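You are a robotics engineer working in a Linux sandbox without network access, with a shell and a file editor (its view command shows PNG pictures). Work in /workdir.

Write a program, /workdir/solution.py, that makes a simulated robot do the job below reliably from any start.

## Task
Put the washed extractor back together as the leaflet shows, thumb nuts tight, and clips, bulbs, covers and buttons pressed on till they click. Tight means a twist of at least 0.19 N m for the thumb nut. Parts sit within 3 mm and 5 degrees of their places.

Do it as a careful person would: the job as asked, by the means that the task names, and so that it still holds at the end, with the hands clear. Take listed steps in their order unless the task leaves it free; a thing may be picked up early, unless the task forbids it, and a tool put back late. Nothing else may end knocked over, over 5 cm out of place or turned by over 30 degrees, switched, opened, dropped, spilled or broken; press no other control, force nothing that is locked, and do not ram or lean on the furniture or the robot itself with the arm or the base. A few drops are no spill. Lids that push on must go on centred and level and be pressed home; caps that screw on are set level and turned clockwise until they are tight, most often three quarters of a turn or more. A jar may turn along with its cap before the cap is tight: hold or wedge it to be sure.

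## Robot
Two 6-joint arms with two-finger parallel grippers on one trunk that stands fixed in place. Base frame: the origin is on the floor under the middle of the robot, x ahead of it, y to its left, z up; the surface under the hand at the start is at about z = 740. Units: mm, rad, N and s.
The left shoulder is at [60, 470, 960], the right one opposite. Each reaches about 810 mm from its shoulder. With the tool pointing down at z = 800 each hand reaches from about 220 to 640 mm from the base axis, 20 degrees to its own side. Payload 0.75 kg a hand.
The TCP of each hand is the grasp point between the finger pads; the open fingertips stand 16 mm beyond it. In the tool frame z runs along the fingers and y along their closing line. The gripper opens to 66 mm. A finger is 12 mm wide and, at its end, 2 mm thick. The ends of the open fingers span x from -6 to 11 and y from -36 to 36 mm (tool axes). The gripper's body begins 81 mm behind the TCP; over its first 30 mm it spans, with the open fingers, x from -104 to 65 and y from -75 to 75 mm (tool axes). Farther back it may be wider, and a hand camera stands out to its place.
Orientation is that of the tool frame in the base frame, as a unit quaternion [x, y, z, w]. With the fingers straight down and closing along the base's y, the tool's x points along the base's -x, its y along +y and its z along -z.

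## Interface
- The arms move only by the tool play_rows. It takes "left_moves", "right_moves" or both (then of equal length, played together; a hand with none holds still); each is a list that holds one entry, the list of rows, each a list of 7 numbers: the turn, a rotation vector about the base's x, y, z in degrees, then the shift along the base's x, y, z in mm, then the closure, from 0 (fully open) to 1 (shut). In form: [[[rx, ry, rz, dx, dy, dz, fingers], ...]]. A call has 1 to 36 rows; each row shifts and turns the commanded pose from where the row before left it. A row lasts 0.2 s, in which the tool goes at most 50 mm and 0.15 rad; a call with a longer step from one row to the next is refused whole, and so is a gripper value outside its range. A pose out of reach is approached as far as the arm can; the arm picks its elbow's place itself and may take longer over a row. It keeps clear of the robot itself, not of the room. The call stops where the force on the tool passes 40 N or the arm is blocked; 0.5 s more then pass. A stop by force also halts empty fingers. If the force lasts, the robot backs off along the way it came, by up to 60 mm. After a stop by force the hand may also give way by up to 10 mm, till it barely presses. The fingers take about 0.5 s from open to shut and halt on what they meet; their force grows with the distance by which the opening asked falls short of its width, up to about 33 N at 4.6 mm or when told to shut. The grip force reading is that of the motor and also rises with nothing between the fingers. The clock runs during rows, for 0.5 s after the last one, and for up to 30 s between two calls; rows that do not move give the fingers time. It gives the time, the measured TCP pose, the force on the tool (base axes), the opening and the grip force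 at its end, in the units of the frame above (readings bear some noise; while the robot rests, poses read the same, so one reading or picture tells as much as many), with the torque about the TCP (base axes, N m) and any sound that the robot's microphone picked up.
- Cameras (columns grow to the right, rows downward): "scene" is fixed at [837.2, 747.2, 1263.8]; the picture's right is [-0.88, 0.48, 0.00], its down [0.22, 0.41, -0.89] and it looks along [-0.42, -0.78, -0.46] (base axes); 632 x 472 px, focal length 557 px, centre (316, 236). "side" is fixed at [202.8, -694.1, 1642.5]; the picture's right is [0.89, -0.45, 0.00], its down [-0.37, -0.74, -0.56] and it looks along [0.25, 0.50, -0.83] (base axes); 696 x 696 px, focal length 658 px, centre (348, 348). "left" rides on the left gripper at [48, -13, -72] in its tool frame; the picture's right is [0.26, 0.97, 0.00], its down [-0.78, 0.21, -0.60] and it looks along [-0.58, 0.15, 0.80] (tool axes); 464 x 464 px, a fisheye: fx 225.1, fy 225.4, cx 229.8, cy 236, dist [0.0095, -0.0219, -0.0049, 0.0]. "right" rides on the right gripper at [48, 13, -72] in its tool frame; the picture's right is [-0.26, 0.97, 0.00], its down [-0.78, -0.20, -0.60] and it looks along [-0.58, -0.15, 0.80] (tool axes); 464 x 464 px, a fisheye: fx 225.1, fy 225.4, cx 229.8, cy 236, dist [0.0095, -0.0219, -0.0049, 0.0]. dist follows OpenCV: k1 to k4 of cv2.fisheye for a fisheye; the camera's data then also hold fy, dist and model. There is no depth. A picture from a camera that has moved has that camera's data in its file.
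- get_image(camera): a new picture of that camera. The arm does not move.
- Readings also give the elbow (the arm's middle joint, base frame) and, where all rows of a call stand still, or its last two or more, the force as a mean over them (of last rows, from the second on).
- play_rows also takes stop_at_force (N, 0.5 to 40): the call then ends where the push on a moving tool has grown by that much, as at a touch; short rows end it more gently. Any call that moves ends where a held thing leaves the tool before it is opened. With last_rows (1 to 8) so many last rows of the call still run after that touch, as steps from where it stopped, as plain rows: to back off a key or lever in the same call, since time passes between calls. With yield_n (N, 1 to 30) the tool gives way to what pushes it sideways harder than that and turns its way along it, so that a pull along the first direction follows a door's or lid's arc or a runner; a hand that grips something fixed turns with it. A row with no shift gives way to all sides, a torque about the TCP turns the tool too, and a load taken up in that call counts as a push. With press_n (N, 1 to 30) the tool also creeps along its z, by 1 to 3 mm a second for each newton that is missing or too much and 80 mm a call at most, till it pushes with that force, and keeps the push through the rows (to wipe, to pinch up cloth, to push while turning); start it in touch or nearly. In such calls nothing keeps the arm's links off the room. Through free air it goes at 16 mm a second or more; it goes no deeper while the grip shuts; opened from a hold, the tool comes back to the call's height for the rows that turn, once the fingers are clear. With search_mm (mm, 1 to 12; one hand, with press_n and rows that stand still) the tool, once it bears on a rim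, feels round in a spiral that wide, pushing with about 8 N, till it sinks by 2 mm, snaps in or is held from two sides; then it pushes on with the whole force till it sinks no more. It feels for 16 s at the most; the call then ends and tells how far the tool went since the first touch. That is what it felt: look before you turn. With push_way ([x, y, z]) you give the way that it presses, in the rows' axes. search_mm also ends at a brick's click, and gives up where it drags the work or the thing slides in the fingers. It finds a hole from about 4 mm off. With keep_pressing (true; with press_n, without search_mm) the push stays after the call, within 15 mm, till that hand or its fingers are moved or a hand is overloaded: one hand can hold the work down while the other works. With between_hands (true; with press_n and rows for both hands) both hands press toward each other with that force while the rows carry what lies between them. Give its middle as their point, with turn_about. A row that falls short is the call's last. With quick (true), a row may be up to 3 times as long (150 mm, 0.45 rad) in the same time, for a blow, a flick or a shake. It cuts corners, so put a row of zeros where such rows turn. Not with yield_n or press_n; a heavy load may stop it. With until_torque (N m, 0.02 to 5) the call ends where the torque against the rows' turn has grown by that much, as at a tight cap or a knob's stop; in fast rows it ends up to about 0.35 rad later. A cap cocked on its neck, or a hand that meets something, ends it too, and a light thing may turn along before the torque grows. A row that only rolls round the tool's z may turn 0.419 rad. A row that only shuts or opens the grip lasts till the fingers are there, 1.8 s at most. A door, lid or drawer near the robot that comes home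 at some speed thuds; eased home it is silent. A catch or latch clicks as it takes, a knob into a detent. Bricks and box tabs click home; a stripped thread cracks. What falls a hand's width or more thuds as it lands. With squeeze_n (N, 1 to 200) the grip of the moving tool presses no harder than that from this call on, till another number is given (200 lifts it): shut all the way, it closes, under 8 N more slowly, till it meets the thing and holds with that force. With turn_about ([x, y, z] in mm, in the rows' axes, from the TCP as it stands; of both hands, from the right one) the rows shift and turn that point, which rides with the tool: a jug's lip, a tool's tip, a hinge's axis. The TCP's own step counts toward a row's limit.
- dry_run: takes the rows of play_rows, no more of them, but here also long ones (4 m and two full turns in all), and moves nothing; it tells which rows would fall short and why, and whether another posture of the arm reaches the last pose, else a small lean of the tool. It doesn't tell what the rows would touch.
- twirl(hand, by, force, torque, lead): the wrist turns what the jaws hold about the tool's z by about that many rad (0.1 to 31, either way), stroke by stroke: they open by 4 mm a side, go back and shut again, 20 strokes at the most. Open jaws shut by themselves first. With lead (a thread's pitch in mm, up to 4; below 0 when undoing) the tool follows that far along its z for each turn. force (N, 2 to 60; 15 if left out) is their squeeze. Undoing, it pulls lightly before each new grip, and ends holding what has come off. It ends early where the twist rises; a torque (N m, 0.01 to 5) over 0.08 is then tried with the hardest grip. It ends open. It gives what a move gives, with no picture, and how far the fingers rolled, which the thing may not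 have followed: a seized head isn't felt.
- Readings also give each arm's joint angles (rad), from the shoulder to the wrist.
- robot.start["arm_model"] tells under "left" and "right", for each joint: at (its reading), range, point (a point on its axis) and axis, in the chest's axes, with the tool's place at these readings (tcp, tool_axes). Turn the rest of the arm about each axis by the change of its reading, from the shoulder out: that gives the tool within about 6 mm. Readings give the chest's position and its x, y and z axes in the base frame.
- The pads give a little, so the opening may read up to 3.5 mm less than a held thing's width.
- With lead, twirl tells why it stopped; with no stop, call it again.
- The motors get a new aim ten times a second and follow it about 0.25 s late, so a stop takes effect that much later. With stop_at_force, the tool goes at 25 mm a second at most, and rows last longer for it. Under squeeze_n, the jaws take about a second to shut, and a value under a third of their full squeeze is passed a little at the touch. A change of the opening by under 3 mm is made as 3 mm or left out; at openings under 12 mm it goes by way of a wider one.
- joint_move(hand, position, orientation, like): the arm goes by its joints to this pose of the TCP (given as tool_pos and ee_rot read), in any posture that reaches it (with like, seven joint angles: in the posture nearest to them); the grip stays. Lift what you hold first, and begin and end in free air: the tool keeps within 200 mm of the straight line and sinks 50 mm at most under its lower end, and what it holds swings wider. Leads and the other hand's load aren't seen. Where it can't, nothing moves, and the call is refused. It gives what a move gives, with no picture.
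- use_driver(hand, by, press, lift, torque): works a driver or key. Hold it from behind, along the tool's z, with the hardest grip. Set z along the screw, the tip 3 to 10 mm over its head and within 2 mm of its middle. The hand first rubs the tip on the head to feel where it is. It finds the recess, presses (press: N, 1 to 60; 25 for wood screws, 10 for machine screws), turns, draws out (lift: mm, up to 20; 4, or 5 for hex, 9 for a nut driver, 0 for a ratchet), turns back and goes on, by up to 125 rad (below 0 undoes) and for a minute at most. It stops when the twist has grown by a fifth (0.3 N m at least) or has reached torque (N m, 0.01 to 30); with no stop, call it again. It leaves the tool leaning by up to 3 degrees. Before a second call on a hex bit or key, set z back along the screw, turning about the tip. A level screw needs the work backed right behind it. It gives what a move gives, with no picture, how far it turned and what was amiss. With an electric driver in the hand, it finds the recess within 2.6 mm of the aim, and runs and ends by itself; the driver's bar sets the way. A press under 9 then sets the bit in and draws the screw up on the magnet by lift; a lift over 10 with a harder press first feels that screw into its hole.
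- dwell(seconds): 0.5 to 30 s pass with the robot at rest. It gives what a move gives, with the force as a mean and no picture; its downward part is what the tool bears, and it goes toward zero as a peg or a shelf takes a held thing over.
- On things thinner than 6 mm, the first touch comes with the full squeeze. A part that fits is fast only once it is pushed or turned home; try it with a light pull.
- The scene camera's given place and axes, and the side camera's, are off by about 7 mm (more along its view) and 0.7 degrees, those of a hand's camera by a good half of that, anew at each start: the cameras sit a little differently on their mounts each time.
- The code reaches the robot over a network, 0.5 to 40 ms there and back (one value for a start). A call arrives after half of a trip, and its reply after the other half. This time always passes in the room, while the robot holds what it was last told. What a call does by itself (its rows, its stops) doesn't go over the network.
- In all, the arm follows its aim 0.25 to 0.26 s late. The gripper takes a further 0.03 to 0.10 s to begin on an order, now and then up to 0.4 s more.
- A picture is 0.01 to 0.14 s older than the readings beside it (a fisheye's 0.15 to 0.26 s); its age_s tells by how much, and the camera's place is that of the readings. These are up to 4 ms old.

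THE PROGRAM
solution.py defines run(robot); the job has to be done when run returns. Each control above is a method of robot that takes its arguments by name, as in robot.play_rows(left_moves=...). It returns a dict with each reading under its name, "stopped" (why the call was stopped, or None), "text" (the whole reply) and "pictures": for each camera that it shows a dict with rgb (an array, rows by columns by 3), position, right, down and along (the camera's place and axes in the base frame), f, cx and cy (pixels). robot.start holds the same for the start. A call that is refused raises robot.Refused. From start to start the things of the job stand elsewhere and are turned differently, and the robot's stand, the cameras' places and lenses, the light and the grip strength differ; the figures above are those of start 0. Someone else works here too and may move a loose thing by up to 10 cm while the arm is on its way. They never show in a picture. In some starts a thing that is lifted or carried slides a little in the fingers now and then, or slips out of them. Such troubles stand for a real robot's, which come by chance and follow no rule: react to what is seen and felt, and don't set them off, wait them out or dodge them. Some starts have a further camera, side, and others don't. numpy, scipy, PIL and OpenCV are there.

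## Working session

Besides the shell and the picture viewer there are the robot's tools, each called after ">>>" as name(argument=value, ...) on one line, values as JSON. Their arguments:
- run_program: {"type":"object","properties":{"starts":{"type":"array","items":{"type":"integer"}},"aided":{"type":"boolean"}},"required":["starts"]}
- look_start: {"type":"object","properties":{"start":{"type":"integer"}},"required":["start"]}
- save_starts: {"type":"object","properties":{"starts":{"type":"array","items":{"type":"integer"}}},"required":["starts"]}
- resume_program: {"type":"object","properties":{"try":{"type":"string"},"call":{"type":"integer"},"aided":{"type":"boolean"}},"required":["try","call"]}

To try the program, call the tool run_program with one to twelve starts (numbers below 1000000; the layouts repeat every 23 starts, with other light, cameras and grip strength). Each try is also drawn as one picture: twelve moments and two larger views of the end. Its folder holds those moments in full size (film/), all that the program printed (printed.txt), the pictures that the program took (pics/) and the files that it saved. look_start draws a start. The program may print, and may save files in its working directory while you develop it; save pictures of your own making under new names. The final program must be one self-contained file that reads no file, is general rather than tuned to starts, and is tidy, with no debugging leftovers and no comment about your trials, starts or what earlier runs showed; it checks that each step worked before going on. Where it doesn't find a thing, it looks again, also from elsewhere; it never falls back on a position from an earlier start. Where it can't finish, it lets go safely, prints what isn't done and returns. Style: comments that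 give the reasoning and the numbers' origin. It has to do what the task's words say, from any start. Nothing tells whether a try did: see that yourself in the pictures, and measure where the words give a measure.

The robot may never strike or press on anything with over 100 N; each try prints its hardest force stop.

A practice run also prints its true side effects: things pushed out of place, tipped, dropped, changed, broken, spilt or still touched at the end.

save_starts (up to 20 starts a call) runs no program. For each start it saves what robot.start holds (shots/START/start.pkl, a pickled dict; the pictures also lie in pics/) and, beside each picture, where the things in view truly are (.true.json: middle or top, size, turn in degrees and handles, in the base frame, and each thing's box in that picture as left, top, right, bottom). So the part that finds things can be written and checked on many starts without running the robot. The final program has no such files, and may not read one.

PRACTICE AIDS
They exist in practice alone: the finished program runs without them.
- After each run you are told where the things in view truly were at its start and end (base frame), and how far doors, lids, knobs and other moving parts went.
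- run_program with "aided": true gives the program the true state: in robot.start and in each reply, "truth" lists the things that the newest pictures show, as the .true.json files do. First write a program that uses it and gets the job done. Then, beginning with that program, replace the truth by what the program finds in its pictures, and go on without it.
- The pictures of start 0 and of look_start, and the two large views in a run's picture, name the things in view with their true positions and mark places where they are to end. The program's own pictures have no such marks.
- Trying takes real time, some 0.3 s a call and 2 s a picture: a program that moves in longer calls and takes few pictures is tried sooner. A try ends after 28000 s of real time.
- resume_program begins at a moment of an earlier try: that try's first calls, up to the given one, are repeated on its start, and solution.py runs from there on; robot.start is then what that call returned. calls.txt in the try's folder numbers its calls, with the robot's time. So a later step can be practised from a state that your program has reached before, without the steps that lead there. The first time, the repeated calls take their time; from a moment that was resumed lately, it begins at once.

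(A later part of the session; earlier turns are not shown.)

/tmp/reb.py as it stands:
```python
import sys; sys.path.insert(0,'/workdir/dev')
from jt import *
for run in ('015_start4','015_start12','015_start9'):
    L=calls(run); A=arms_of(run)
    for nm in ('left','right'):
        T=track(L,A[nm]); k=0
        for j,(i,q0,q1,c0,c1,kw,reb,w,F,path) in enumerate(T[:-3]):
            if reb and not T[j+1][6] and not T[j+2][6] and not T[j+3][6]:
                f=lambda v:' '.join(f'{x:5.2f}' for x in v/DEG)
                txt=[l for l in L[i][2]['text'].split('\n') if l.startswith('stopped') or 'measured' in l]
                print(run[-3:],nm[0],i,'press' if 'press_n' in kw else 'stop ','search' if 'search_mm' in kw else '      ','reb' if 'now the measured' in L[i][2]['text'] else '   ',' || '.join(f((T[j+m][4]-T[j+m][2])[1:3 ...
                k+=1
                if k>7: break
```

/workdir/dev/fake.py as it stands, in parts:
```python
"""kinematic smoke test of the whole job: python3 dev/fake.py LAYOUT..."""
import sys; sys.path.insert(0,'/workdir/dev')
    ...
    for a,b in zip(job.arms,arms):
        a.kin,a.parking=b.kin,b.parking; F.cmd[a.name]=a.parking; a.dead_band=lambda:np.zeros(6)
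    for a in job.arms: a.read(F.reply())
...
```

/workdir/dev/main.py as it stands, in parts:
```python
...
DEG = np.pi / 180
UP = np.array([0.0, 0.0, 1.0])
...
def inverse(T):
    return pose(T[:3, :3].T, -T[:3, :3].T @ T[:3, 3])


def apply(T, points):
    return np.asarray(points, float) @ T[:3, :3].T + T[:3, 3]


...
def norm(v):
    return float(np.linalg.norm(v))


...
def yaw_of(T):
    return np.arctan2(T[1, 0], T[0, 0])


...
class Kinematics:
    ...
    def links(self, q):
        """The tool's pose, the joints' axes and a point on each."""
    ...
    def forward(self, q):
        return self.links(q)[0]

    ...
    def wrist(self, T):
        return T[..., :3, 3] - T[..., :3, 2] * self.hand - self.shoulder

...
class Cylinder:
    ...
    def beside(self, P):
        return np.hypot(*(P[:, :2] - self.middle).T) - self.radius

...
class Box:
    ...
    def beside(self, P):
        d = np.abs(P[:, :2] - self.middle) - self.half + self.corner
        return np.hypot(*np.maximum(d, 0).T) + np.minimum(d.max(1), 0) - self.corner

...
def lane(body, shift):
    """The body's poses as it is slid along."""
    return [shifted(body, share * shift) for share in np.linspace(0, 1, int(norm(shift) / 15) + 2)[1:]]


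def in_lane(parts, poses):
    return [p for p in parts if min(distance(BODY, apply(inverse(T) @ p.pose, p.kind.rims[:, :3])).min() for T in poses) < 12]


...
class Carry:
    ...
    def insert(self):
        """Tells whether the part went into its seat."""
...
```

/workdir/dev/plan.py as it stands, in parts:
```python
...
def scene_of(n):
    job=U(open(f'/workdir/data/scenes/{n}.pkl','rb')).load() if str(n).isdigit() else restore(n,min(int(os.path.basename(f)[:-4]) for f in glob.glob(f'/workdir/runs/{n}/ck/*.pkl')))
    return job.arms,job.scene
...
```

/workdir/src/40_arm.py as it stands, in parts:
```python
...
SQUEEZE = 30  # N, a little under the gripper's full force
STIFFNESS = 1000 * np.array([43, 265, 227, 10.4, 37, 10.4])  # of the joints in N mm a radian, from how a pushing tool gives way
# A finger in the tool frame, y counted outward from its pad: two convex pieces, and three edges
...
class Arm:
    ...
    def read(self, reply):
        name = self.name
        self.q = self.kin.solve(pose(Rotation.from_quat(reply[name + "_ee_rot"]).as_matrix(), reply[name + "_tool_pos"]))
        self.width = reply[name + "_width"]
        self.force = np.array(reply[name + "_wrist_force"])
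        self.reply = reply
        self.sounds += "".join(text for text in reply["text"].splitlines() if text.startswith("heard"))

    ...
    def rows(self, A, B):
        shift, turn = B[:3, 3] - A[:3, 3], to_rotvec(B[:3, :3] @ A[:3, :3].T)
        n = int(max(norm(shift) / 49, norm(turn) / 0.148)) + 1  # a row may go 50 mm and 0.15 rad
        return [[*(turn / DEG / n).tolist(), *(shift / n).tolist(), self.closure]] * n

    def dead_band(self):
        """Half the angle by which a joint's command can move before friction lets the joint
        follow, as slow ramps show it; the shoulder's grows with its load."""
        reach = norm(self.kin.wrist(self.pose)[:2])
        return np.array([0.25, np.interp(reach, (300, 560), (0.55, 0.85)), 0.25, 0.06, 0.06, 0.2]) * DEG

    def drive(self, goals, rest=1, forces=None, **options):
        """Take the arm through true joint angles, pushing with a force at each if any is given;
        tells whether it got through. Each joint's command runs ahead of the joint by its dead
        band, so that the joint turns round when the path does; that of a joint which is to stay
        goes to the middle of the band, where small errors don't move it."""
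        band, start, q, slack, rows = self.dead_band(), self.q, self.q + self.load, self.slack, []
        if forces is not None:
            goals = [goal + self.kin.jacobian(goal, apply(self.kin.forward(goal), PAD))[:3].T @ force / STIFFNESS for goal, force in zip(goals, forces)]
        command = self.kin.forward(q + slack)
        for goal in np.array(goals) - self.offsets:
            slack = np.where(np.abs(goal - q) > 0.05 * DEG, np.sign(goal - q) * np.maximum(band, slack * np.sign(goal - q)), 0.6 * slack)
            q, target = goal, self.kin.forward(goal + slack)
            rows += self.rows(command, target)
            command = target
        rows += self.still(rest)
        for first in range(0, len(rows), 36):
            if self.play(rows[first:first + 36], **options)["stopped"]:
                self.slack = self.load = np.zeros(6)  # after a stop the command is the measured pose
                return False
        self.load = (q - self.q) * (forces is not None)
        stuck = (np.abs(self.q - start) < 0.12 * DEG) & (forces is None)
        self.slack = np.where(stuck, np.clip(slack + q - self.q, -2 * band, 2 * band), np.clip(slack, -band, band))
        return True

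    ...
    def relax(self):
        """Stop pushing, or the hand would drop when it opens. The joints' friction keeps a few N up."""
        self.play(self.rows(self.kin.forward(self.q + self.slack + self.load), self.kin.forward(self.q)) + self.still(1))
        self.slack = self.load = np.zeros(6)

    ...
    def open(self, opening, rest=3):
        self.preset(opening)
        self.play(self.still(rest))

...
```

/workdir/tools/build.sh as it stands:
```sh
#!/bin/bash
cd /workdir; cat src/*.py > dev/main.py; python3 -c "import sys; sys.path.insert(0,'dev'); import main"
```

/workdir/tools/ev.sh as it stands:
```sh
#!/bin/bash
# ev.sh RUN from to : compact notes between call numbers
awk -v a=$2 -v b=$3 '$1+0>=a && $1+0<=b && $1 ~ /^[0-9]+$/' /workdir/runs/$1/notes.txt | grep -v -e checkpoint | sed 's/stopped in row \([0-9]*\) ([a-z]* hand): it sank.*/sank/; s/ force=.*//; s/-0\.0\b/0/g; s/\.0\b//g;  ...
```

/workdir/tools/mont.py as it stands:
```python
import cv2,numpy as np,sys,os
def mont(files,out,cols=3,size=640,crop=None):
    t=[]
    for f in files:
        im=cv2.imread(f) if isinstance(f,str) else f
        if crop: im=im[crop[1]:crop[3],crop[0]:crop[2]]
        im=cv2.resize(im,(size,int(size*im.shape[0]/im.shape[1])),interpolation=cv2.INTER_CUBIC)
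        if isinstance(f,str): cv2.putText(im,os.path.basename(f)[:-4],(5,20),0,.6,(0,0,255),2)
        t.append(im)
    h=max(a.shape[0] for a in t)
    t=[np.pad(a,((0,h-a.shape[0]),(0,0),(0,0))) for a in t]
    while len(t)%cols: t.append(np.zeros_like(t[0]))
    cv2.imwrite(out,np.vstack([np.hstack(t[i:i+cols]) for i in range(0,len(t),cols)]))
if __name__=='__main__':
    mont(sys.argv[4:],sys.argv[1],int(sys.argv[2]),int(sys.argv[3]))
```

```bash
cd /workdir; head -20 dev/presses.py; sed -i "s/for nm in ('left','right')/for nm in A/" /tmp/reb.py; python3 /tmp/reb.py
```

```text
import sys; sys.path.insert(0,'/workdir/dev')
from harness import *
from rec import load
def calls(run):
    f=open(f'/workdir/runs/{run}/log.pkl','rb'); o=[]
    while True:
        try: n,kw,r,_=pickle.load(f); r.pop('pictures',None) if n!='start' else 0; o.append((n,kw,r))
        except EOFError: return o
def arms_of(run):
    n=min(int(os.path.basename(f)[:-4]) for f in glob.glob(f'/workdir/runs/{run}/ck/*.pkl')); return {a.name[0]:a for a in restore(run,n).arms}
if __name__=='__main__':
  rows=[]
  for run in sorted(glob.glob(f'/workdir/runs/{sys.argv[1]}_*')):
    run=os.path.basename(run); L=calls(run); A=arms_of(run); first=None
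    for l in open(f'/workdir/runs/{run}/notes.txt'):
        if ' pressed ' in l:
            n=int(l.split()[0]); a=A[l.split()[2]]; by=int(l.split('by=')[1].split()[0])
            if first is None: first=n-1
            a.read(L[first][2]); T0=a.pose; q0=a.q; F0=a.force; a.read(L[n][2]); T1=a.pose
            R=rot_z(a.kin.bearing(T0[:3,3])); d=R.T@(apply(T1,PAD)-apply(T0,PAD)); load=a.kin.jacobian(q0+a.offsets,apply(T0,PAD))[:3].T@(-by*UP)/STIFFNESS
rt4 l 117 press search reb -0.00  0.00 dq2   0.0 || -1.53  0.28 dq2  -2.6 ||  0.05  3.41 dq2 -33.6
rt4 l 150 press             1.25 -2.24 dq2   0.0 || -0.34 -2.84 dq2  -2.5 ||  3.20 -5.97 dq2   8.5
rt4 l 667 press             4.18 -10.06 dq2   0.4 ||  2.80 -11.18 dq2  -1.1 || 10.64 -23.04 dq2   3.7
rt4 l 813 stop         reb  0.00  0.02 dq2  -0.0 || -1.35  3.37 dq2  -1.1 || -3.15  3.73 dq2  -2.2
rt4 l 827 stop         reb -0.00  0.04 dq2   0.0 || -0.96  2.59 dq2  -0.9 || -3.42  4.54 dq2  -1.2
rt4 l 841 stop         reb  0.01  0.12 dq2  -0.0 || -1.29  3.22 dq2  -1.0 || -3.34  4.23 dq2  -1.9
rt4 l 848 stop         reb  0.02  0.03 dq2  -0.0 || -1.37  3.50 dq2  -0.4 || -3.46  4.68 dq2  -1.9
rt4 l 862 stop         reb  0.09 -0.13 dq2  -0.1 ||  0.67 -0.55 dq2   0.2 || -1.30  0.14 dq2   0.0
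rt4 r 452 press             0.92 -1.58 dq2   0.1 || -1.09 -1.74 dq2  -1.3 ||  9.45 -11.18 dq2 -53.6
rt4 r 1379 press search reb  2.26  1.35 dq2   0.2 || -0.04  0.09 dq2   0.0 ||  0.03 -0.02 dq2  -0.1
t12 l 124 press search reb  0.03 -0.49 dq2   0.0 || -1.08 -0.46 dq2  -3.2 || -2.01  5.04 dq2 -32.5
t12 l 156 press search reb  0.06 -0.52 dq2  -0.1 || -1.18 -0.01 dq2  -2.5 ||  0.13  0.92 dq2   5.1
t12 l 702 stop         reb  0.10 -0.22 dq2  -0.1 ||  0.51 -0.41 dq2   1.4 || -1.36  0.17 dq2  -0.0
t12 l 709 stop         reb  0.07 -0.08 dq2  -0.1 ||  0.51 -0.64 dq2   1.8 || -1.30  0.25 dq2  -0.1
t12 l 716 stop         reb  0.16 -0.20 dq2  -0.2 ||  0.37 -0.20 dq2   2.4 || -1.57  0.81 dq2  -0.4
t12 l 723 stop         reb -0.00 -0.01 dq2   0.0 ||  0.82 -0.56 dq2   1.8 || -0.89 -0.11 dq2  -0.0
t12 l 729 stop         reb  0.05 -0.22 dq2  -0.1 ||  0.58 -0.53 dq2   1.7 || -1.48  0.17 dq2   0.0
t12 l 736 stop         reb  0.04 -0.04 dq2  -0.0 ||  0.80 -0.62 dq2   0.7 || -0.87  0.09 dq2  -0.0
t12 r 468 press search reb -0.01  0.06 dq2   0.0 || -1.43 -0.05 dq2  -2.5 || -0.01  4.09 dq2 -25.5
t12 r 498 press            -1.14  5.14 dq2  -0.0 || -3.75  6.29 dq2  -1.2 ||  1.73  1.41 dq2 -56.6
t12 r 778 press             2.85 -3.37 dq2  -0.0 ||  0.76 -3.07 dq2  -2.4 ||  4.52 -6.26 dq2   1.3
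t12 r 1139 stop         reb  0.02 -0.00 dq2  -0.0 ||  0.05  0.78 dq2   0.4 || -1.84  1.52 dq2  -0.1
t12 r 1145 stop         reb -0.04  0.08 dq2   0.0 || -0.11  0.95 dq2   1.0 || -2.05  1.68 dq2  -0.2
t12 r 1204 press search reb  1.49 -0.06 dq2   0.2 ||  2.32  0.24 dq2   0.1 || -1.13 -0.62 dq2  -1.2
t12 r 1244 press search reb  2.07 -0.92 dq2   2.6 || -1.39  0.07 dq2  -0.5 || -0.66  1.50 dq2  15.2
t12 r 1264 press             3.03 -2.69 dq2   0.6 || -0.06 -2.73 dq2  -0.9 ||  0.17 -2.21 dq2  -0.2
rt9 l 1503 stop         reb  0.01  0.01 dq2  -0.0 || -0.06  0.23 dq2   0.1 || -1.50  0.01 dq2  -1.7
rt9 l 1540 press search reb  3.81  1.23 dq2  -0.3 ||  4.72  1.72 dq2  -0.3 ||  0.23 -0.56 dq2  -0.2
rt9 l 1601 press             6.22 -1.41 dq2   0.0 ||  2.45 -3.23 dq2   0.0 ||  2.53 -3.36 dq2  -0.1
rt9 l 1625 stop         reb -1.21 -0.13 dq2  -3.3 || -0.05  1.33 dq2 -53.7 ||  0.03  0.59 dq2  41.9
rt9 r 207 press             0.57 -0.78 dq2   0.0 || -1.24 -0.72 dq2  -2.0 ||  1.22 -1.43 dq2   4.4
rt9 r 490 press             2.11 -1.63 dq2   0.1 ||  0.12 -1.70 dq2  -1.5 ||  1.45  0.12 dq2   2.5
rt9 r 690 press search reb  0.05 -0.14 dq2  -0.1 || -1.34  0.05 dq2  -2.3 || -3.70  9.79 dq2  11.8
rt9 r 1002 press search reb -1.21 -0.63 dq2  -2.9 || -1.47 -0.26 dq2  -0.3 ||  0.26 -0.20 dq2   1.4
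rt9 r 1023 press             2.29  1.92 dq2  -0.0 ||  2.31  1.92 dq2  -0.0 || -1.22  2.09 dq2  -2.1
rt9 r 1355 stop         reb -0.06  0.17 dq2   0.1 || -0.08  0.22 dq2   0.0 || -1.30 -0.07 dq2  -2.4
rt9 r 1372 stop         reb -0.07  0.15 dq2   0.1 || -0.01  0.07 dq2  -0.1 || -1.83  0.89 dq2  -1.8
rt9 r 1402 press search reb -0.09  0.22 dq2   0.1 || -0.06  0.15 dq2  -0.0 || -2.38  1.66 dq2  -0.9
```

```bash
cd /workdir; python3 - <<'E'
import re
p='src/40_arm.py'; s=open(p).read()
s=s.replace("STIFFNESS = 1000 * np.array([43, 265, 227, 10.4, 37, 10.4])  # of the joints in N mm a radian, from how a pushing tool gives way",
"STIFFNESS = 1000 * np.array([90, 240, 310, 55, 140, 100])  # of the joints in N mm a radian, from how a pushing tool gives way")
s=s.replace('''        return np.array([0.25, np.interp(reach, (300, 560), (0.55, 0.85)), 0.25, 0.06, 0.06, 0.2]) * DEG
''','''        return np.array([0.23, 0.68 + 0.3 * (reach - 450) / 150, 0.47, 0.07, 0.06, 0.19]) * DEG

    def command(self, q):
        """The pose to ask for so that the joints come to read q: the arm's weight bends the
        shoulder, the elbow and the wrist by so many degrees."""
        T, axes, _ = self.kin.links(q)
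        reach, lever = norm(self.kin.wrist(T)[:2]), axes[4] @ np.cross(UP, T[:3, 2])
        return self.kin.forward(q - np.array([0, 1.13 + 0.41 * (reach - 450) / 150, 0.55, 0, 0.5 * lever, 0]) * DEG)
''')
s=s.replace("command = self.kin.forward(q + slack)\n","command = self.command(q + slack)\n")
s=s.replace("q, target = goal, self.kin.forward(goal + slack)","q, target = goal, self.command(goal + slack)")
s=s.replace("self.rows(self.kin.forward(self.q + self.slack + self.load), self.kin.forward(self.q))","self.rows(self.command(self.q + self.slack + self.load), self.command(self.q))")
open(p,'w').write(s)
p='dev/fake.py'; s=open(p).read()
s=s.replace("a.dead_band=lambda:np.zeros(6)","a.dead_band=lambda:np.zeros(6); a.command=a.kin.forward")
open(p,'w').write(s)
E
bash tools/build.sh; bash tools/ev.sh 015_start12 1090 1260
```

```text
1092 r stroke by=45.00 before=[-1.1 -1.8 -1.2] after=[6.9 4.7 0.4] start=-0.51 twist=0.02 F=[-5.5 -6.2 5.1] w=19.50 true=
1093 r free twist=-0.01
1099 r stroke by=45.00 before=[0.2 -0.6 0.4] after=[6.7 6.2 1.5] start=-0.12 twist=0.07 F=[-12.8 -12.4 7.6] w=19.10 true=
1100 r free twist=-0.12
1106 r stroke by=45.00 before=[-0.8 0.6 3.2] after=[6.6 7 4.8] start=0.01 twist=0.02 F=[-6.7 -6.9 3.3] w=18.90 true=
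1107 r free twist=-0.06
1113 r stroke by=45.00 before=[-1.3 -0.3 4.4] after=[5.9 8.2 6.6] start=-0.12 twist=0.06 F=[-9.4 -8.9 9.6] w=18.10 true=
1114 r free twist=-0.02
1120 r stroke by=45.00 before=[0 -0.5 1.4] after=[5.8 8.3 3.1] start=-0.09 twist=0.25 F=[-1.5 -4.7 3.7] w=18.50 true=
1121 r free twist=0.05
1127 r stroke by=45.00 before=[0.4 0.3 3] after=[6.4 7.3 5.3] start=0.09 twist=0.12 F=[-3.3 -4.9 -0.1] w=18.50 true=
1128 r free twist=-0.18
1133 r stroke by=45.00 before=[-0.2 0.2 2.9] after=[6.4 7 5] start=-0.01 twist=0.29 F=[-2.6 -5.4 0.2] w=18.70 true=
1134 r free twist=-0.00
1139 > stopped in row 8 (right hand): the held thing left the tool
1140 r stroke by=45.00 before=[-1.2 -0.6 5.1] after=[0.7 6.7 12] start=0.08 twist=-0.05 F=[4 4.5 -0.8] w=0.00 true=
1141 r free twist=-0.03
1145 > stopped in row 8 (right hand): the held thing left the tool
1146 r stroke by=45.00 before=[-0.7 0.1 3.4] after=[2.3 7 12] start=-0.00 twist=0.03 F=[-2.7 -3.2 1] w=0.00 true=
1147 r free twist=-0.02
1153 r stroke by=45.00 before=[0.1 -0.3 1.7] after=[7 8 4.2] start=-0.11 twist=0.12 F=[-4.4 -5.9 1.8] w=18.30 true=
1154 r free twist=-0.09
1160 r stroke by=45.00 before=[0.9 -0.8 -1.1] after=[5.8 9.2 0.9] start=-0.12 twist=0.19 F=[-3.7 -3.1 4.9] w=18.10 true=
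1161 r free twist=-0.13
1167 r stroke by=45.00 before=[0.2 -0.7 0.7] after=[7.3 6.7 2.8] start=-0.04 twist=0.17 F=[-2.6 -5.8 0.2] w=18.70 true=
1168 r free twist=-0.10
1174 r stroke by=45.00 before=[-0.1 -0.6 1.1] after=[7 6.6 2.3] start=-0.05 twist=0.18 F=[-4.9 -6.3 0.6] w=18.50 true=
1175 r free twist=0.04
1179 - body sup=0.96 n=85 off=[7.6 -15.1 -0.9 -0.1 0.3 -3.9]
1179 r inspect nut at=[0.6 -0.8 1.6] want=3.00 sup=0.88 n=102 true=[611,-28,803] y153 t0
1179 r MOVE charcoal at=[627.6 -254.5 742.2] tilts=[8 8] cost=75.31 to=seat
1182 r find charcoal merit=1.00 moved=[-9.1 9.3 -0.4 0.1 -0.1 -0.9]
1185 r find charcoal merit=1.00 moved=[0 -0.3 0.3 -0.1 0 0.1]
1189 r grip off=[-0.2 0.7 -1.3 -0.2 -1 0.2] missed=0.85 width=6.90 want=8
1193 r sight charcoal held=0.61 slid=[-0.1 -0.2 -0.5 0 0.8 0] w=6.90
1193 - body sup=0.95 n=84 off=[1.5 1.4 -1.1 0.1 -0.2 0]
1196 r sight charcoal held=0.76 slid=[1.1 0.8 -1.6 0.1 0.4 0.1] w=6.90
1196 - body sup=0.90 n=86 off=[0.7 0.7 -1.5 0.1 -0.3 0]
1198 r offered at=[0.6 0.2 2.8] bias=[0 0 0]
1199 lower[-2.5 1.5 0.9]
1201 r sight charcoal held=0.51 slid=[-1.1 -0.5 1.4 -0.1 -0.9 0] w=6.90
1201 - body sup=0.93 n=96 off=[-0.1 1.1 -1.3 -0.1 -0.3 -0.1]
1202 lower[-0.6 1.3 -3.2][-1 0.8 -4.1]
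1204 > the right: [-1.2, -0.3, -7.3] | sank
1204 r searched at=[-0.5 -0.6 -11.4]
1205 lower[-1.6 0.3 -16.6][-1.7 0.6 -16.8]
1208 r sight charcoal held=0.57 slid=[1.7 0 -0.9 -0.1 -17.5 -0.2] w=6.90
1208 - body sup=0.93 n=86 off=[0.1 0.1 -1.5 0 -0.2 0]
1212 r sight charcoal held=0.69 slid=[-1.7 -0.2 0.4 -0.1 1 0.3] w=6.90
1212 - body sup=1.00 n=24 off=[0.5 -1 -1.1 -0.1 0.1 0]
1215 r rest off=[0.2 0.1 0.7 -0.5 0.8 0] lean=[0 0 0]
1217 - SETBACK why=the charcoal doesn't go in
1217 r MOVE charcoal at=[618.4 -263.4 742.1] tilts=[-9.9 -10] cost=80.94 to=seat
1220 r find charcoal merit=1.00 moved=[0.2 -8.3 -0.1 0.1 0 -0.6]
1223 r find charcoal merit=0.96 moved=[0 -1 2.5 0.2 0 0.6]
1225 r grip off=[-0.1 -0.9 -0.3 -0.1 1.1 0] missed=1.02 width=6.90 want=8
1229 r sight charcoal held=0.71 slid=[-3.3 -0.3 0.9 0.1 -0.6 -0.2] w=6.70
1229 - body sup=0.98 n=225 off=[-0.6 2.2 0.6 0 0.3 -0.1]
1234 r sight charcoal held=0.71 slid=[0.1 -0.1 0 0 -0.1 -0.1] w=6.70
1234 - body sup=0.99 n=200 off=[-0.2 0.7 0.8 -0.1 0.4 0]
1239 r offered at=[0 0 4.9] bias=[0 0 0]
1240 lower[-1.1 0.5 5]
1242 r sight charcoal held=0.74 slid=[-0.2 -0.1 -0.4 0.1 0.3 0] w=6.70
1242 - body sup=0.99 n=208 off=[-0.2 0.2 0.7 0 0.3 0]
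1243 lower[-0.9 1.8 4]
1244 > the right: [-2.8, 0.1, -16.1] | sank
1244 r searched at=[-2 2.9 -16.1]
1245 lower[-2.3 0.7 -16.8]
1247 r sight charcoal held=0.66 slid=[0.4 0.6 -0.6 0 17 -0.3] w=6.70
1247 - body sup=0.98 n=188 off=[-0.1 0.2 0.4 0 0.3 0]
1251 r sight charcoal held=0.70 slid=[0 0.1 -0.1 0 0.2 0] w=6.70
1251 - body sup=0.99 n=186 off=[0.3 0.7 -0.4 0 0.2 -0.4]
1256 r offered at=[-0.6 0.2 10.1] bias=[-1.5 0.1 0]
1257 lower[2.5 -3.4 -3.3][-0.9 -1.5 0]
1260 r sight charcoal held=0.84 slid=[1 -0.6 -3.2 0.1 1.4 -0.2] w=6.70
1260 - body sup=0.99 n=181 off=[0 0.2 -0.6 0 0.2 -0.1]
```

```bash
cd /workdir; cat dev/plan.py; nproc; free -g | head -2
```

```text
import sys; sys.path.insert(0,'/workdir/dev')
from harness import *
def scene_of(n):
    job=U(open(f'/workdir/data/scenes/{n}.pkl','rb')).load() if str(n).isdigit() else restore(n,min(int(os.path.basename(f)[:-4]) for f in glob.glob(f'/workdir/runs/{n}/ck/*.pkl')))
    return job.arms,job.scene
def d(m):
    f=lambda T:str(round(tilt_of(T)))
    return f"{m.arm.name[0]}{f(m.pick.tool)}"+(f"/{f(m.place.tool)}" if f(m.pick.tool)!=f(m.place.tool) else '')+(f'^{m.place.lift}' if m.place.lift else '')+(f'~{m.pick.askew/DEG:.0f}' if m.pick.askew else '')+(f'!{m.pick.cost:.0f}' if m.pick.cost>110 else '')+(f'!!{m.place.cost:.0f}' if m.place.cost>(170 if m.seat else 130) else '')
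def hard(m): return abs(tilt_of(m.place.tool))>33 or m.pick.cost>110 or m.place.cost>170
if __name__=='__main__':
  for n in sys.argv[1:]:
    arms,sc=scene_of(n); t=time.time(); out=[]; home=sc.body; moves=0
    for step in STEPS:
        seats=list(step); k=0
        while seats:
            kind=seats[0].kind; c=choose(sc,arms,seats); k+=1
            if not c or c[1].cost>200:
                r=make_room(sc,arms,seats,cost_of(c and c[1]))
                if r and k<12: out.append(f'room({kind.name[:4]} {cost_of(c and c[1]):.0f}) '+r[0].kind.name[:4]+' '+d(r[1])); r[0].pose=r[1].goal; moves+=1; continue
            if k<6 and (not c or c[1].pick.cost>110) and any(f.kind is GUARD for f in sc.fitted):
                p=c[0] if c else [p for p in sc.loose if p.kind is kind][0]; sh=way_to_pull(sc,arms,p)
                if sh is not None:
                    poses=lane(sc.body,sh); B=in_lane(sc.loose,poses); g=grip_in_place(sc,arms,GUARD,poses,STEPS[2][0]); out.append(f'PULL{sh[:2].round().tolist()} {g and d(g)}')
                    for b in B:
                        m=put_aside(sc,arms,b,[(BODY,T) for T in poses]); out.append('aside '+b.kind.name[:4]+' '+(d(m) if m else 'FAIL')); moves+=1
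                        if m: b.pose=m.goal
                    sc.body=poses[-1]; continue
            if not c or k>14:
                Q=[p for p in sc.loose if p.kind is kind]
                out.append(kind.name[:5]+f' FAIL{[p.pose[:2,3].round().tolist() for p in Q]}')
                for p,s in zip(Q,seats): sc.loose.remove(p); sc.fitted.append(Sighting(kind,s.at(s.depth),1))
                break
            p,m=c; s=m.seat; moves+=1
            if not s:
                if hard(m) or kind is BULB: out.append(kind.name[:4]+' '+d(m)+'>'+('L' if is_lying(m.goal) else '')+('B' if m.goal[2,3]>770 else ''))
                p.pose=m.goal; continue
            if hard(m): out.append(kind.name[:4]+' '+d(m))
            sc.loose.remove(p); sc.fitted.append(Sighting(kind,s.at(s.depth),1)); seats.remove(s)
    if sc.body is not home: g=grip_in_place(sc,arms,GUARD,[home],STEPS[2][0]); out.append(f'BACK {g and d(g)}')
    print(n,f'{time.time()-t:.0f}s {moves}:',' | '.join(out).replace('.0',''),flush=True)
2
               total        used        free      shared  buff/cache   available
Mem:               3           0           2           0           0           3
```

```bash
cd /workdir; cat > /tmp/reach.py <<'E'
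import sys; sys.path.insert(0,'/workdir/dev')
from plan import *
for n in range(23):
    arms,sc=scene_of(n); o=[]
    B=sc.body
    def far(p): return min(norm((apply(B,(*p,0))-a.kin.shoulder)[:2]) for a in arms)
    leeway=min((TRAY.beside(apply(inverse(tray) @ B, TOP_EDGES[:, :3])).min() for tray in sc.ground.trays), default=99)
    # front edge of table: first x with grey floor near y of body
    fl=sc.ground.floor; g=sc.ground.grid; xs=g[0,:,0]; rows=np.abs(g[:,0,1]-B[1,3])<170
    share=np.isfinite(fl[rows]).mean(0); edge=xs[np.argmax(share>.5)]
    print(n,B[:2,3].round(),round(yaw_of(B)/DEG),'studs',[round(far(p)) for p in STUDS],'hub',round(far(FAN)),'wells',[round(far(p)) for p in WELLS],'sock',[round(far(p)) for p in SOCKETS],'tray gap',round(leeway),'front',round(apply(B,TOP_EDGES[:,:3])[:,0].min()),'edge',edge,'inlane40',len(in_lane(sc.loose,lane(B,np.array([-40,0,0])))))
E
python3 /tmp/reach.py
```

```text
0 [ 485. -143.] -91 studs [511, 615] hub 562 wells [640, 500] sock [579, 386] tray gap 26 front 370 edge 260.0 inlane40 2
1 [457.  14.] -92 studs [583, 675] hub 627 wells [549, 559] sock [443, 460] tray gap 28 front 338 edge 256.0 inlane40 3
2 [518. -52.] -91 studs [596, 693] hub 643 wells [636, 571] sock [532, 462] tray gap 18 front 401 edge 304.0 inlane40 2
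3 [468. -76.] -89 studs [543, 641] hub 590 wells [612, 519] sock [515, 409] tray gap 20 front 353 edge 256.0 inlane40 2
4 [464.   8.] -90 studs [593, 682] hub 636 wells [554, 564] sock [451, 461] tray gap 26 front 351 edge 256.0 inlane40 3
5 [464. -89.] -90 studs [532, 630] hub 580 wells [619, 509] sock [523, 399] tray gap 23 front 351 edge 260.0 inlane40 4
6 [468.   9.] -90 studs [594, 683] hub 637 wells [556, 569] sock [452, 466] tray gap 33 front 354 edge 260.0 inlane40 2
7 [ 502. -195.] -90 studs [493, 605] hub 548 wells [617, 498] sock [557, 381] tray gap 26 front 388 edge 252.0 inlane40 0
8 [458. -65.] 6 studs [548, 586] hub 589 wells [507, 683] sock [404, 649] tray gap 58 front 269 edge 260.0 inlane40 0
9 [ 540. -145.] -89 studs [553, 664] hub 607 wells [677, 555] sock [614, 439] tray gap 24 front 424 edge 312.0 inlane40 3
10 [518. -33.] -89 studs [609, 708] hub 657 wells [620, 586] sock [516, 476] tray gap 28 front 402 edge 304.0 inlane40 1
11 [470.  66.] -87 studs [554, 645] hub 598 wells [520, 613] sock [414, 511] tray gap 22 front 348 edge 256.0 inlane40 3
12 [514.   9.] -92 studs [623, 721] hub 671 wells [598, 600] sock [489, 496] tray gap 24 front 394 edge 300.0 inlane40 1
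13 [516.  62.] -90 studs [588, 687] hub 636 wells [566, 639] sock [456, 537] tray gap 33 front 402 edge 308.0 inlane40 3
14 [472. -95.] -88 studs [533, 634] hub 582 wells [626, 516] sock [532, 404] tray gap 15 front 354 edge 260.0 inlane40 2
15 [464. -42.] -90 studs [567, 659] hub 611 wells [587, 534] sock [486, 427] tray gap 31 front 350 edge 256.0 inlane40 4
16 [508.  13.] -90 studs [617, 712] hub 663 wells [587, 602] sock [480, 497] tray gap 32 front 395 edge 300.0 inlane40 3
17 [ 536. -142.] -86 studs [550, 663] hub 606 wells [673, 557] sock [607, 441] tray gap 21 front 412 edge 308.0 inlane40 1
18 [478. -96.] -93 studs [538, 634] hub 584 wells [639, 511] sock [539, 402] tray gap 33 front 357 edge 264.0 inlane40 5
19 [ 474. -151.] -93 studs [498, 600] hub 547 wells [629, 483] sock [579, 370] tray gap 19 front 353 edge 260.0 inlane40 2
20 [543. -48.] -91 studs [618, 717] hub 666 wells [653, 596] sock [547, 486] tray gap 21 front 428 edge 304.0 inlane40 1
21 [474. -96.] -91 studs [534, 633] hub 582 wells [633, 512] sock [535, 401] tray gap 39 front 359 edge 252.0 inlane40 4
22 [ 545. -143.] -88 studs [557, 669] hub 612 wells [681, 561] sock [614, 445] tray gap 29 front 426 edge 356.0 inlane40 2
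```

```bash
cd /workdir; python3 tools/mont.py v/m1.png 2 800 data/scenes/9.png data/scenes/22.png data/scenes/12.png data/scenes/8.png
```

```text
(no output)
```

View /workdir/v/m1.png

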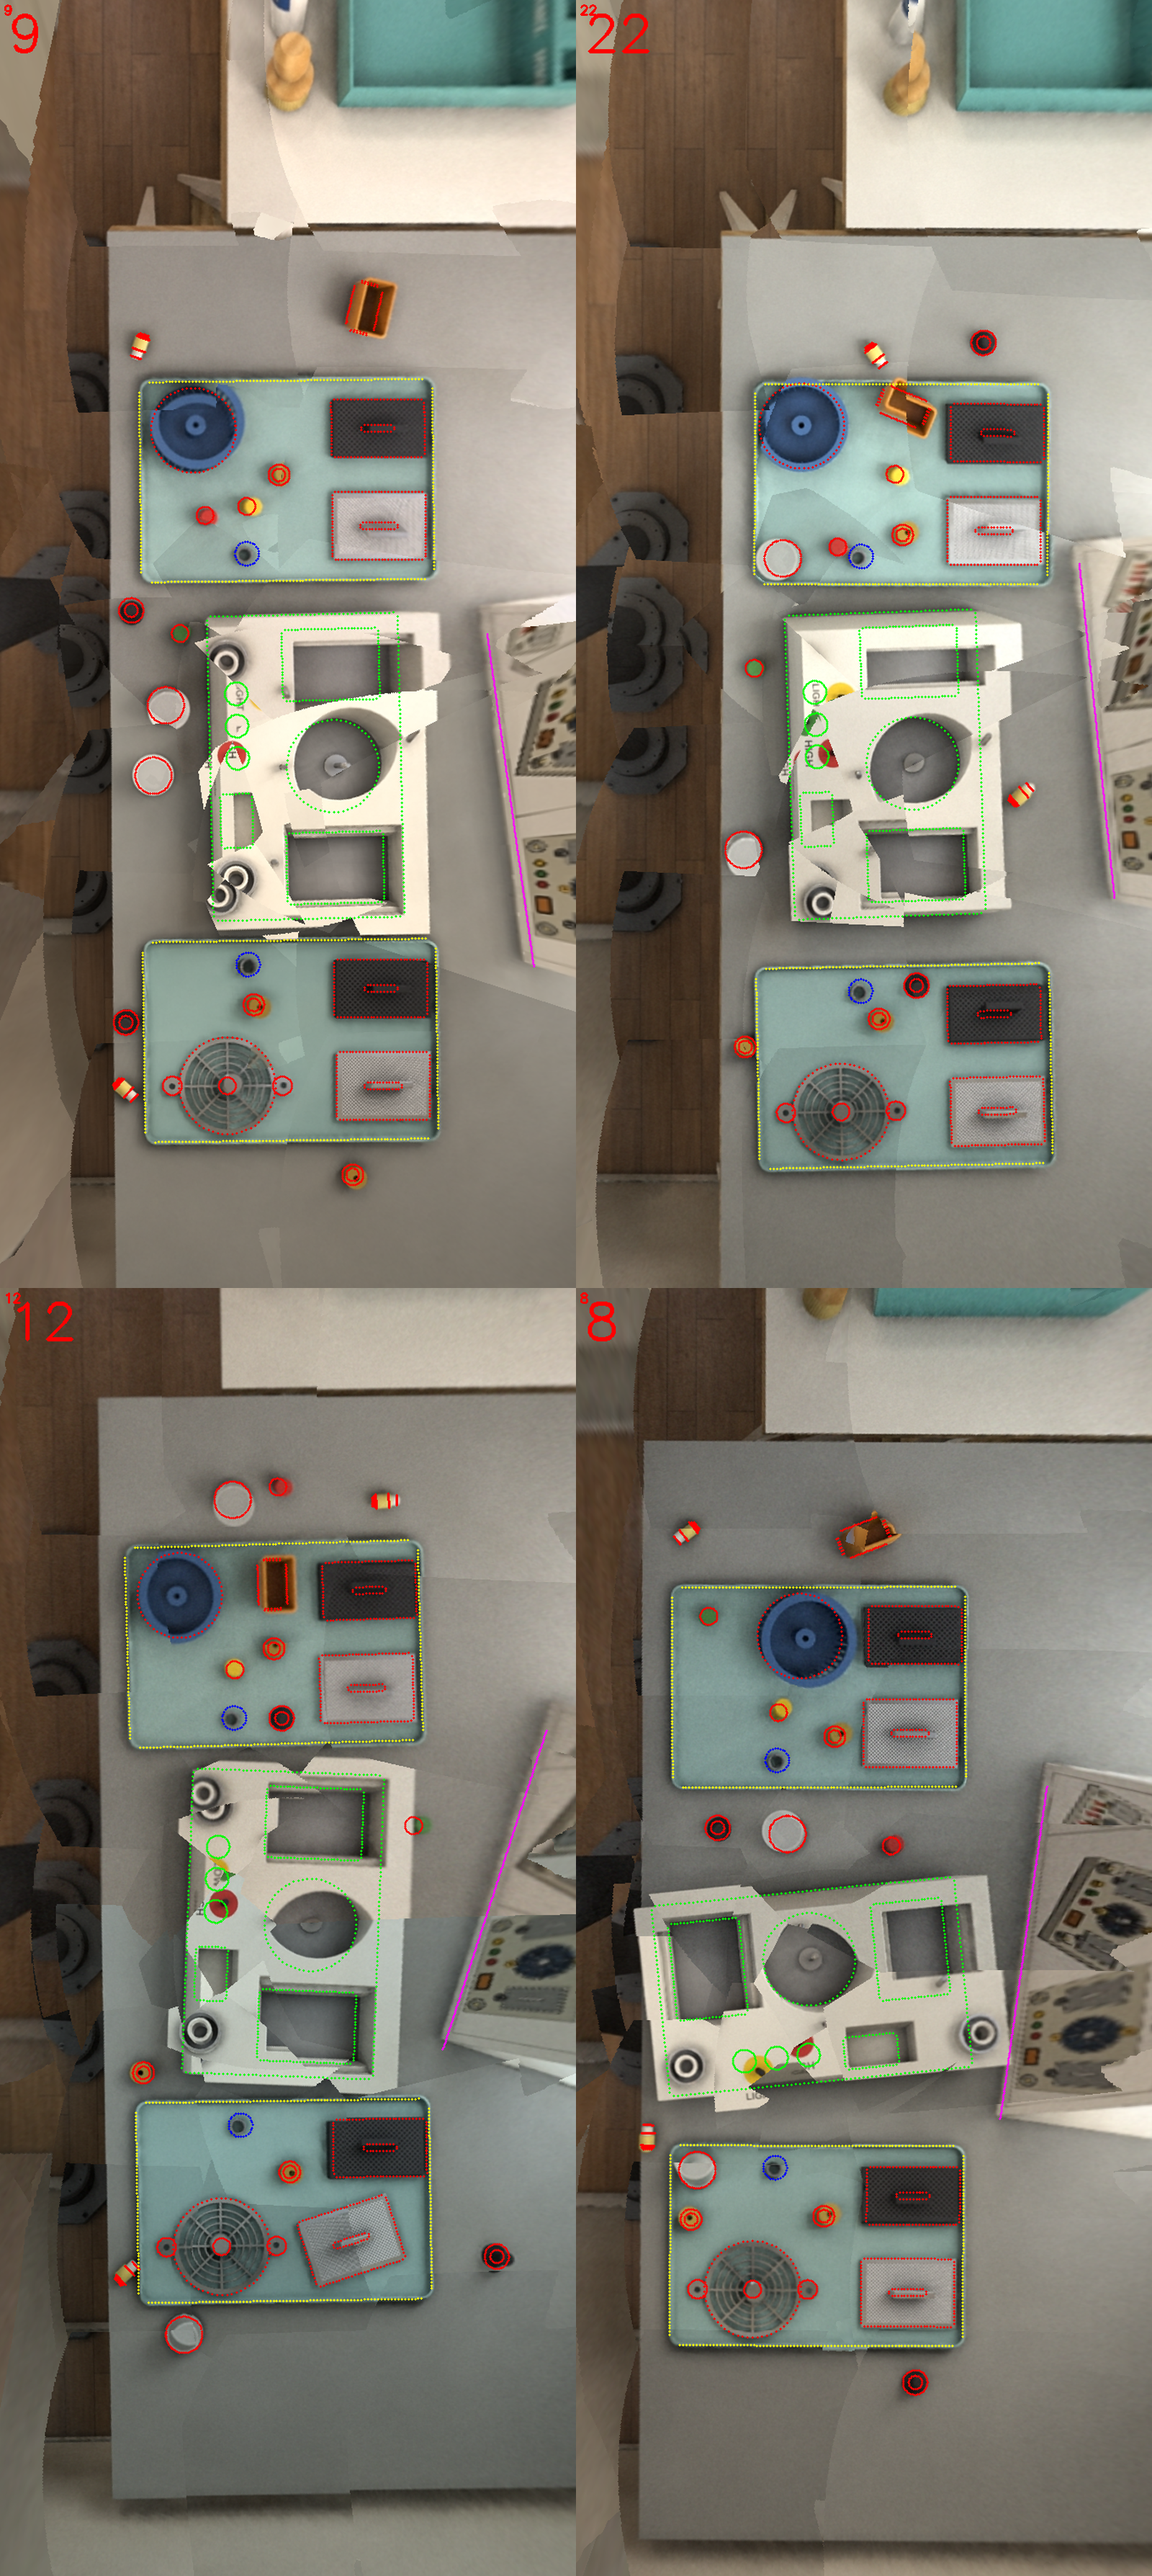

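```bash
cd /workdir; bash tools/ev.sh 015_start9 108 152 | cut -c1-150; ls runs/015_start9/o | awk -F_ '$1>110 && $1<150' | tr '\n' ' '; cd runs/015_start9/o; python3 /workdir/tools/mont.py /workdir/v/m1.png 3 420 $(ls | awk -F_ '$1>=116 && $1<=146 && $2~/find/' | head -6)
```

```text
110 l rest off=[-0.4 -0.7 1.8 -0.3 -0.6 -0.1] lean=[0.3 0.6 0]
112 r MOVE green button at=[391.2 11.9 739.7] tilts=[0 0] cost=108.93 to=[390 -260 740]
116 r find green button merit=0.79 moved=[1.7 -1.9 -0.2 0.1 0 0]
120 r find green button merit=0.00 moved=[-4.4 -3.4 0 0 0 0]
120 - SETBACK why=the green button isn't where it was
120 l MOVE impeller at=[407 251.5 743.5] tilts=[0.1 0] cost=171.46 to=[330 0 740]
124 l find impeller merit=1.00 moved=[0.1 0.2 -1.2 0 0 0]
127 l find impeller merit=0.94 moved=[-0.1 -0.2 0 0.1 0 0]
132 l grip off=[0.8 -0.4 0.8 0.1 0.2 -0.3] missed=1.01 width=21.00 want=22
136 l sight impeller held=0.94 slid=[0 0.2 0 -0.1 -0.1 0] w=21.00
140 l rest off=[-5.2 0.3 -11.1 0.2 -1.4 0.3] lean=[0.1 0.1 0]
142 r MOVE impeller at=[333.1 -4.5 740] tilts=[15 15] cost=78.28 to=seat
146 r find impeller merit=0.28 moved=[-7.6 -1.5 1.3 0 0.1 0]
146 - SETBACK why=the impeller isn't where it was
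149 r search impeller found=[('impeller', [332, 4, 748], 0.59)]
149 r MOVE impeller at=[331.5 3.7 747.9] tilts=[15 15] cost=80.33 to=seat
152 r find impeller merit=0.53 moved=[-0.2 -1.3 4 0 0 0]
0116_find.jpg 0120_find.jpg 0124_find.jpg 0127_find.jpg 0136_sight.jpg 0146_find.jpg 0149_search.jpg 
```

View /workdir/v/m1.png

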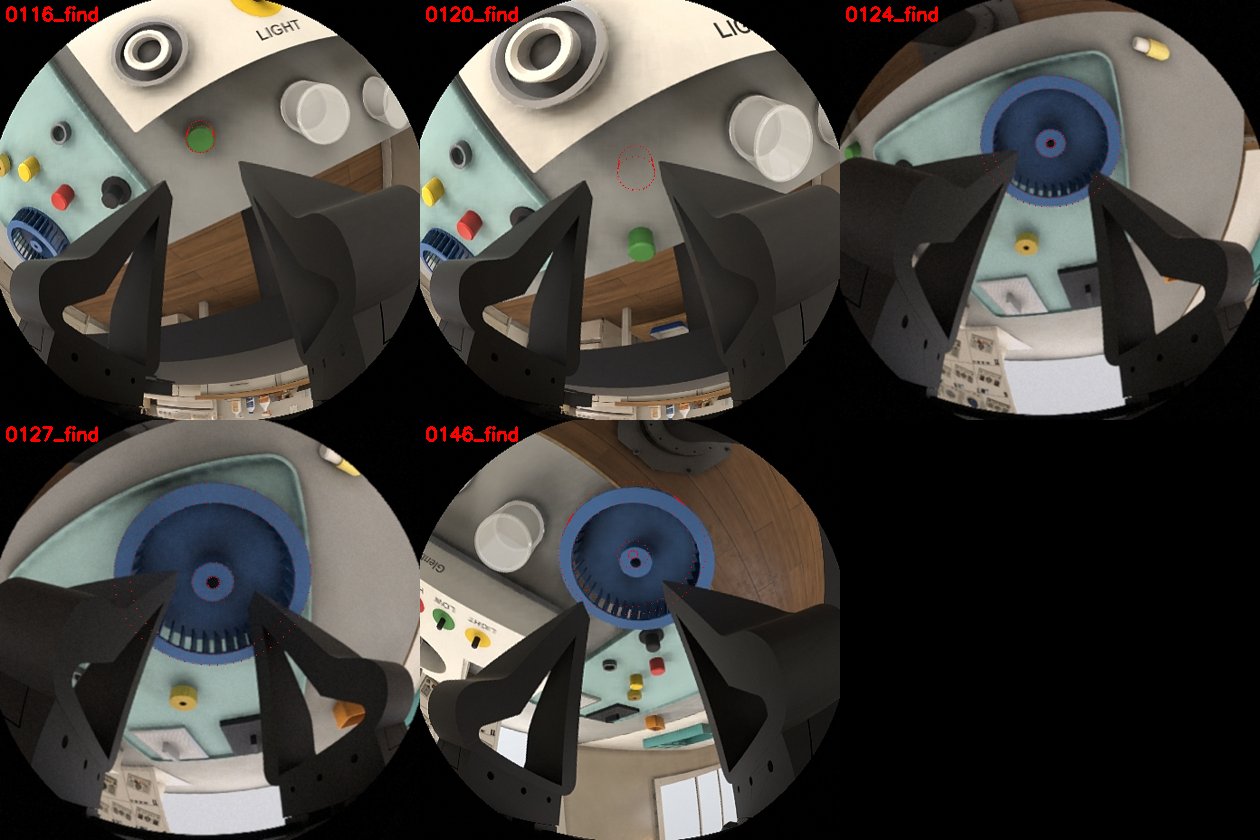

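```bash
cd /workdir; bash tools/ev.sh 015_start9 1172 1200 | cut -c1-150;  bash tools/ev.sh 015_start22 1085 1110 | cut -c1-150; cd runs; python3 /workdir/tools/mont.py /workdir/v/m1.png 3 400 015_start9/o/1193_find.jpg 015_start9/o/1196_search.jpg 015_start9/o/1200_search.jpg 015_start22/o/1106_find.jpg 015_start22/o/1109_search.jpg 015_start22/o/1204_find.jpg
```

```text
1176 l grip off=[-0.1 -0.2 0.4 0.8 0.1 -0.5] missed=0.60 width=6.70 want=8
1180 l sight grease held=0.90 slid=[0.4 0.7 0.1 0.1 -0.7 0.1] w=6.70
1184 l rest off=[-1 -1 -0.2 0.3 -0.3 -0.4] lean=[-0.1 0.7 -0.1]
1186 r MOVE grease at=[331.2 -10.9 740] tilts=[52 52] cost=426.56 to=seat
1190 r find grease merit=0.36 moved=[-2.2 1.3 0.7 0.1 0 0.4]
1193 r find grease merit=0.24 moved=[-0.2 -0.7 0.4 0.2 0 0]
1193 - SETBACK why=the grease isn't where it was
1196 r search found=[]
1200 l search found=[]
1085 l find grease merit=1.00 moved=[0.2 -0.3 -0.4 -0.1 0 -0.1]
1088 l find grease merit=0.78 moved=[0 -0.6 0.5 0 0.1 0.1]
1092 l grip off=[0.1 0.5 -0.1 0.1 -0.3 -0.5] missed=0.20 width=6.80 want=8
1096 l sight grease held=0.62 slid=[-0.5 0.5 1 -0.4 0.3 -0.1] w=6.80
1100 l rest off=[-1.1 -0.3 0.7 0.9 0.2 -0.2] lean=[0.4 -0.3 0.1]
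1102 r MOVE grease at=[370.5 -121.3 740] tilts=[52 52] cost=446.04 to=seat
1106 r find grease merit=0.29 moved=[0.4 3.5 0.3 0 0 0.1]
1106 - SETBACK why=the grease isn't where it was
1109 r search found=[]
```

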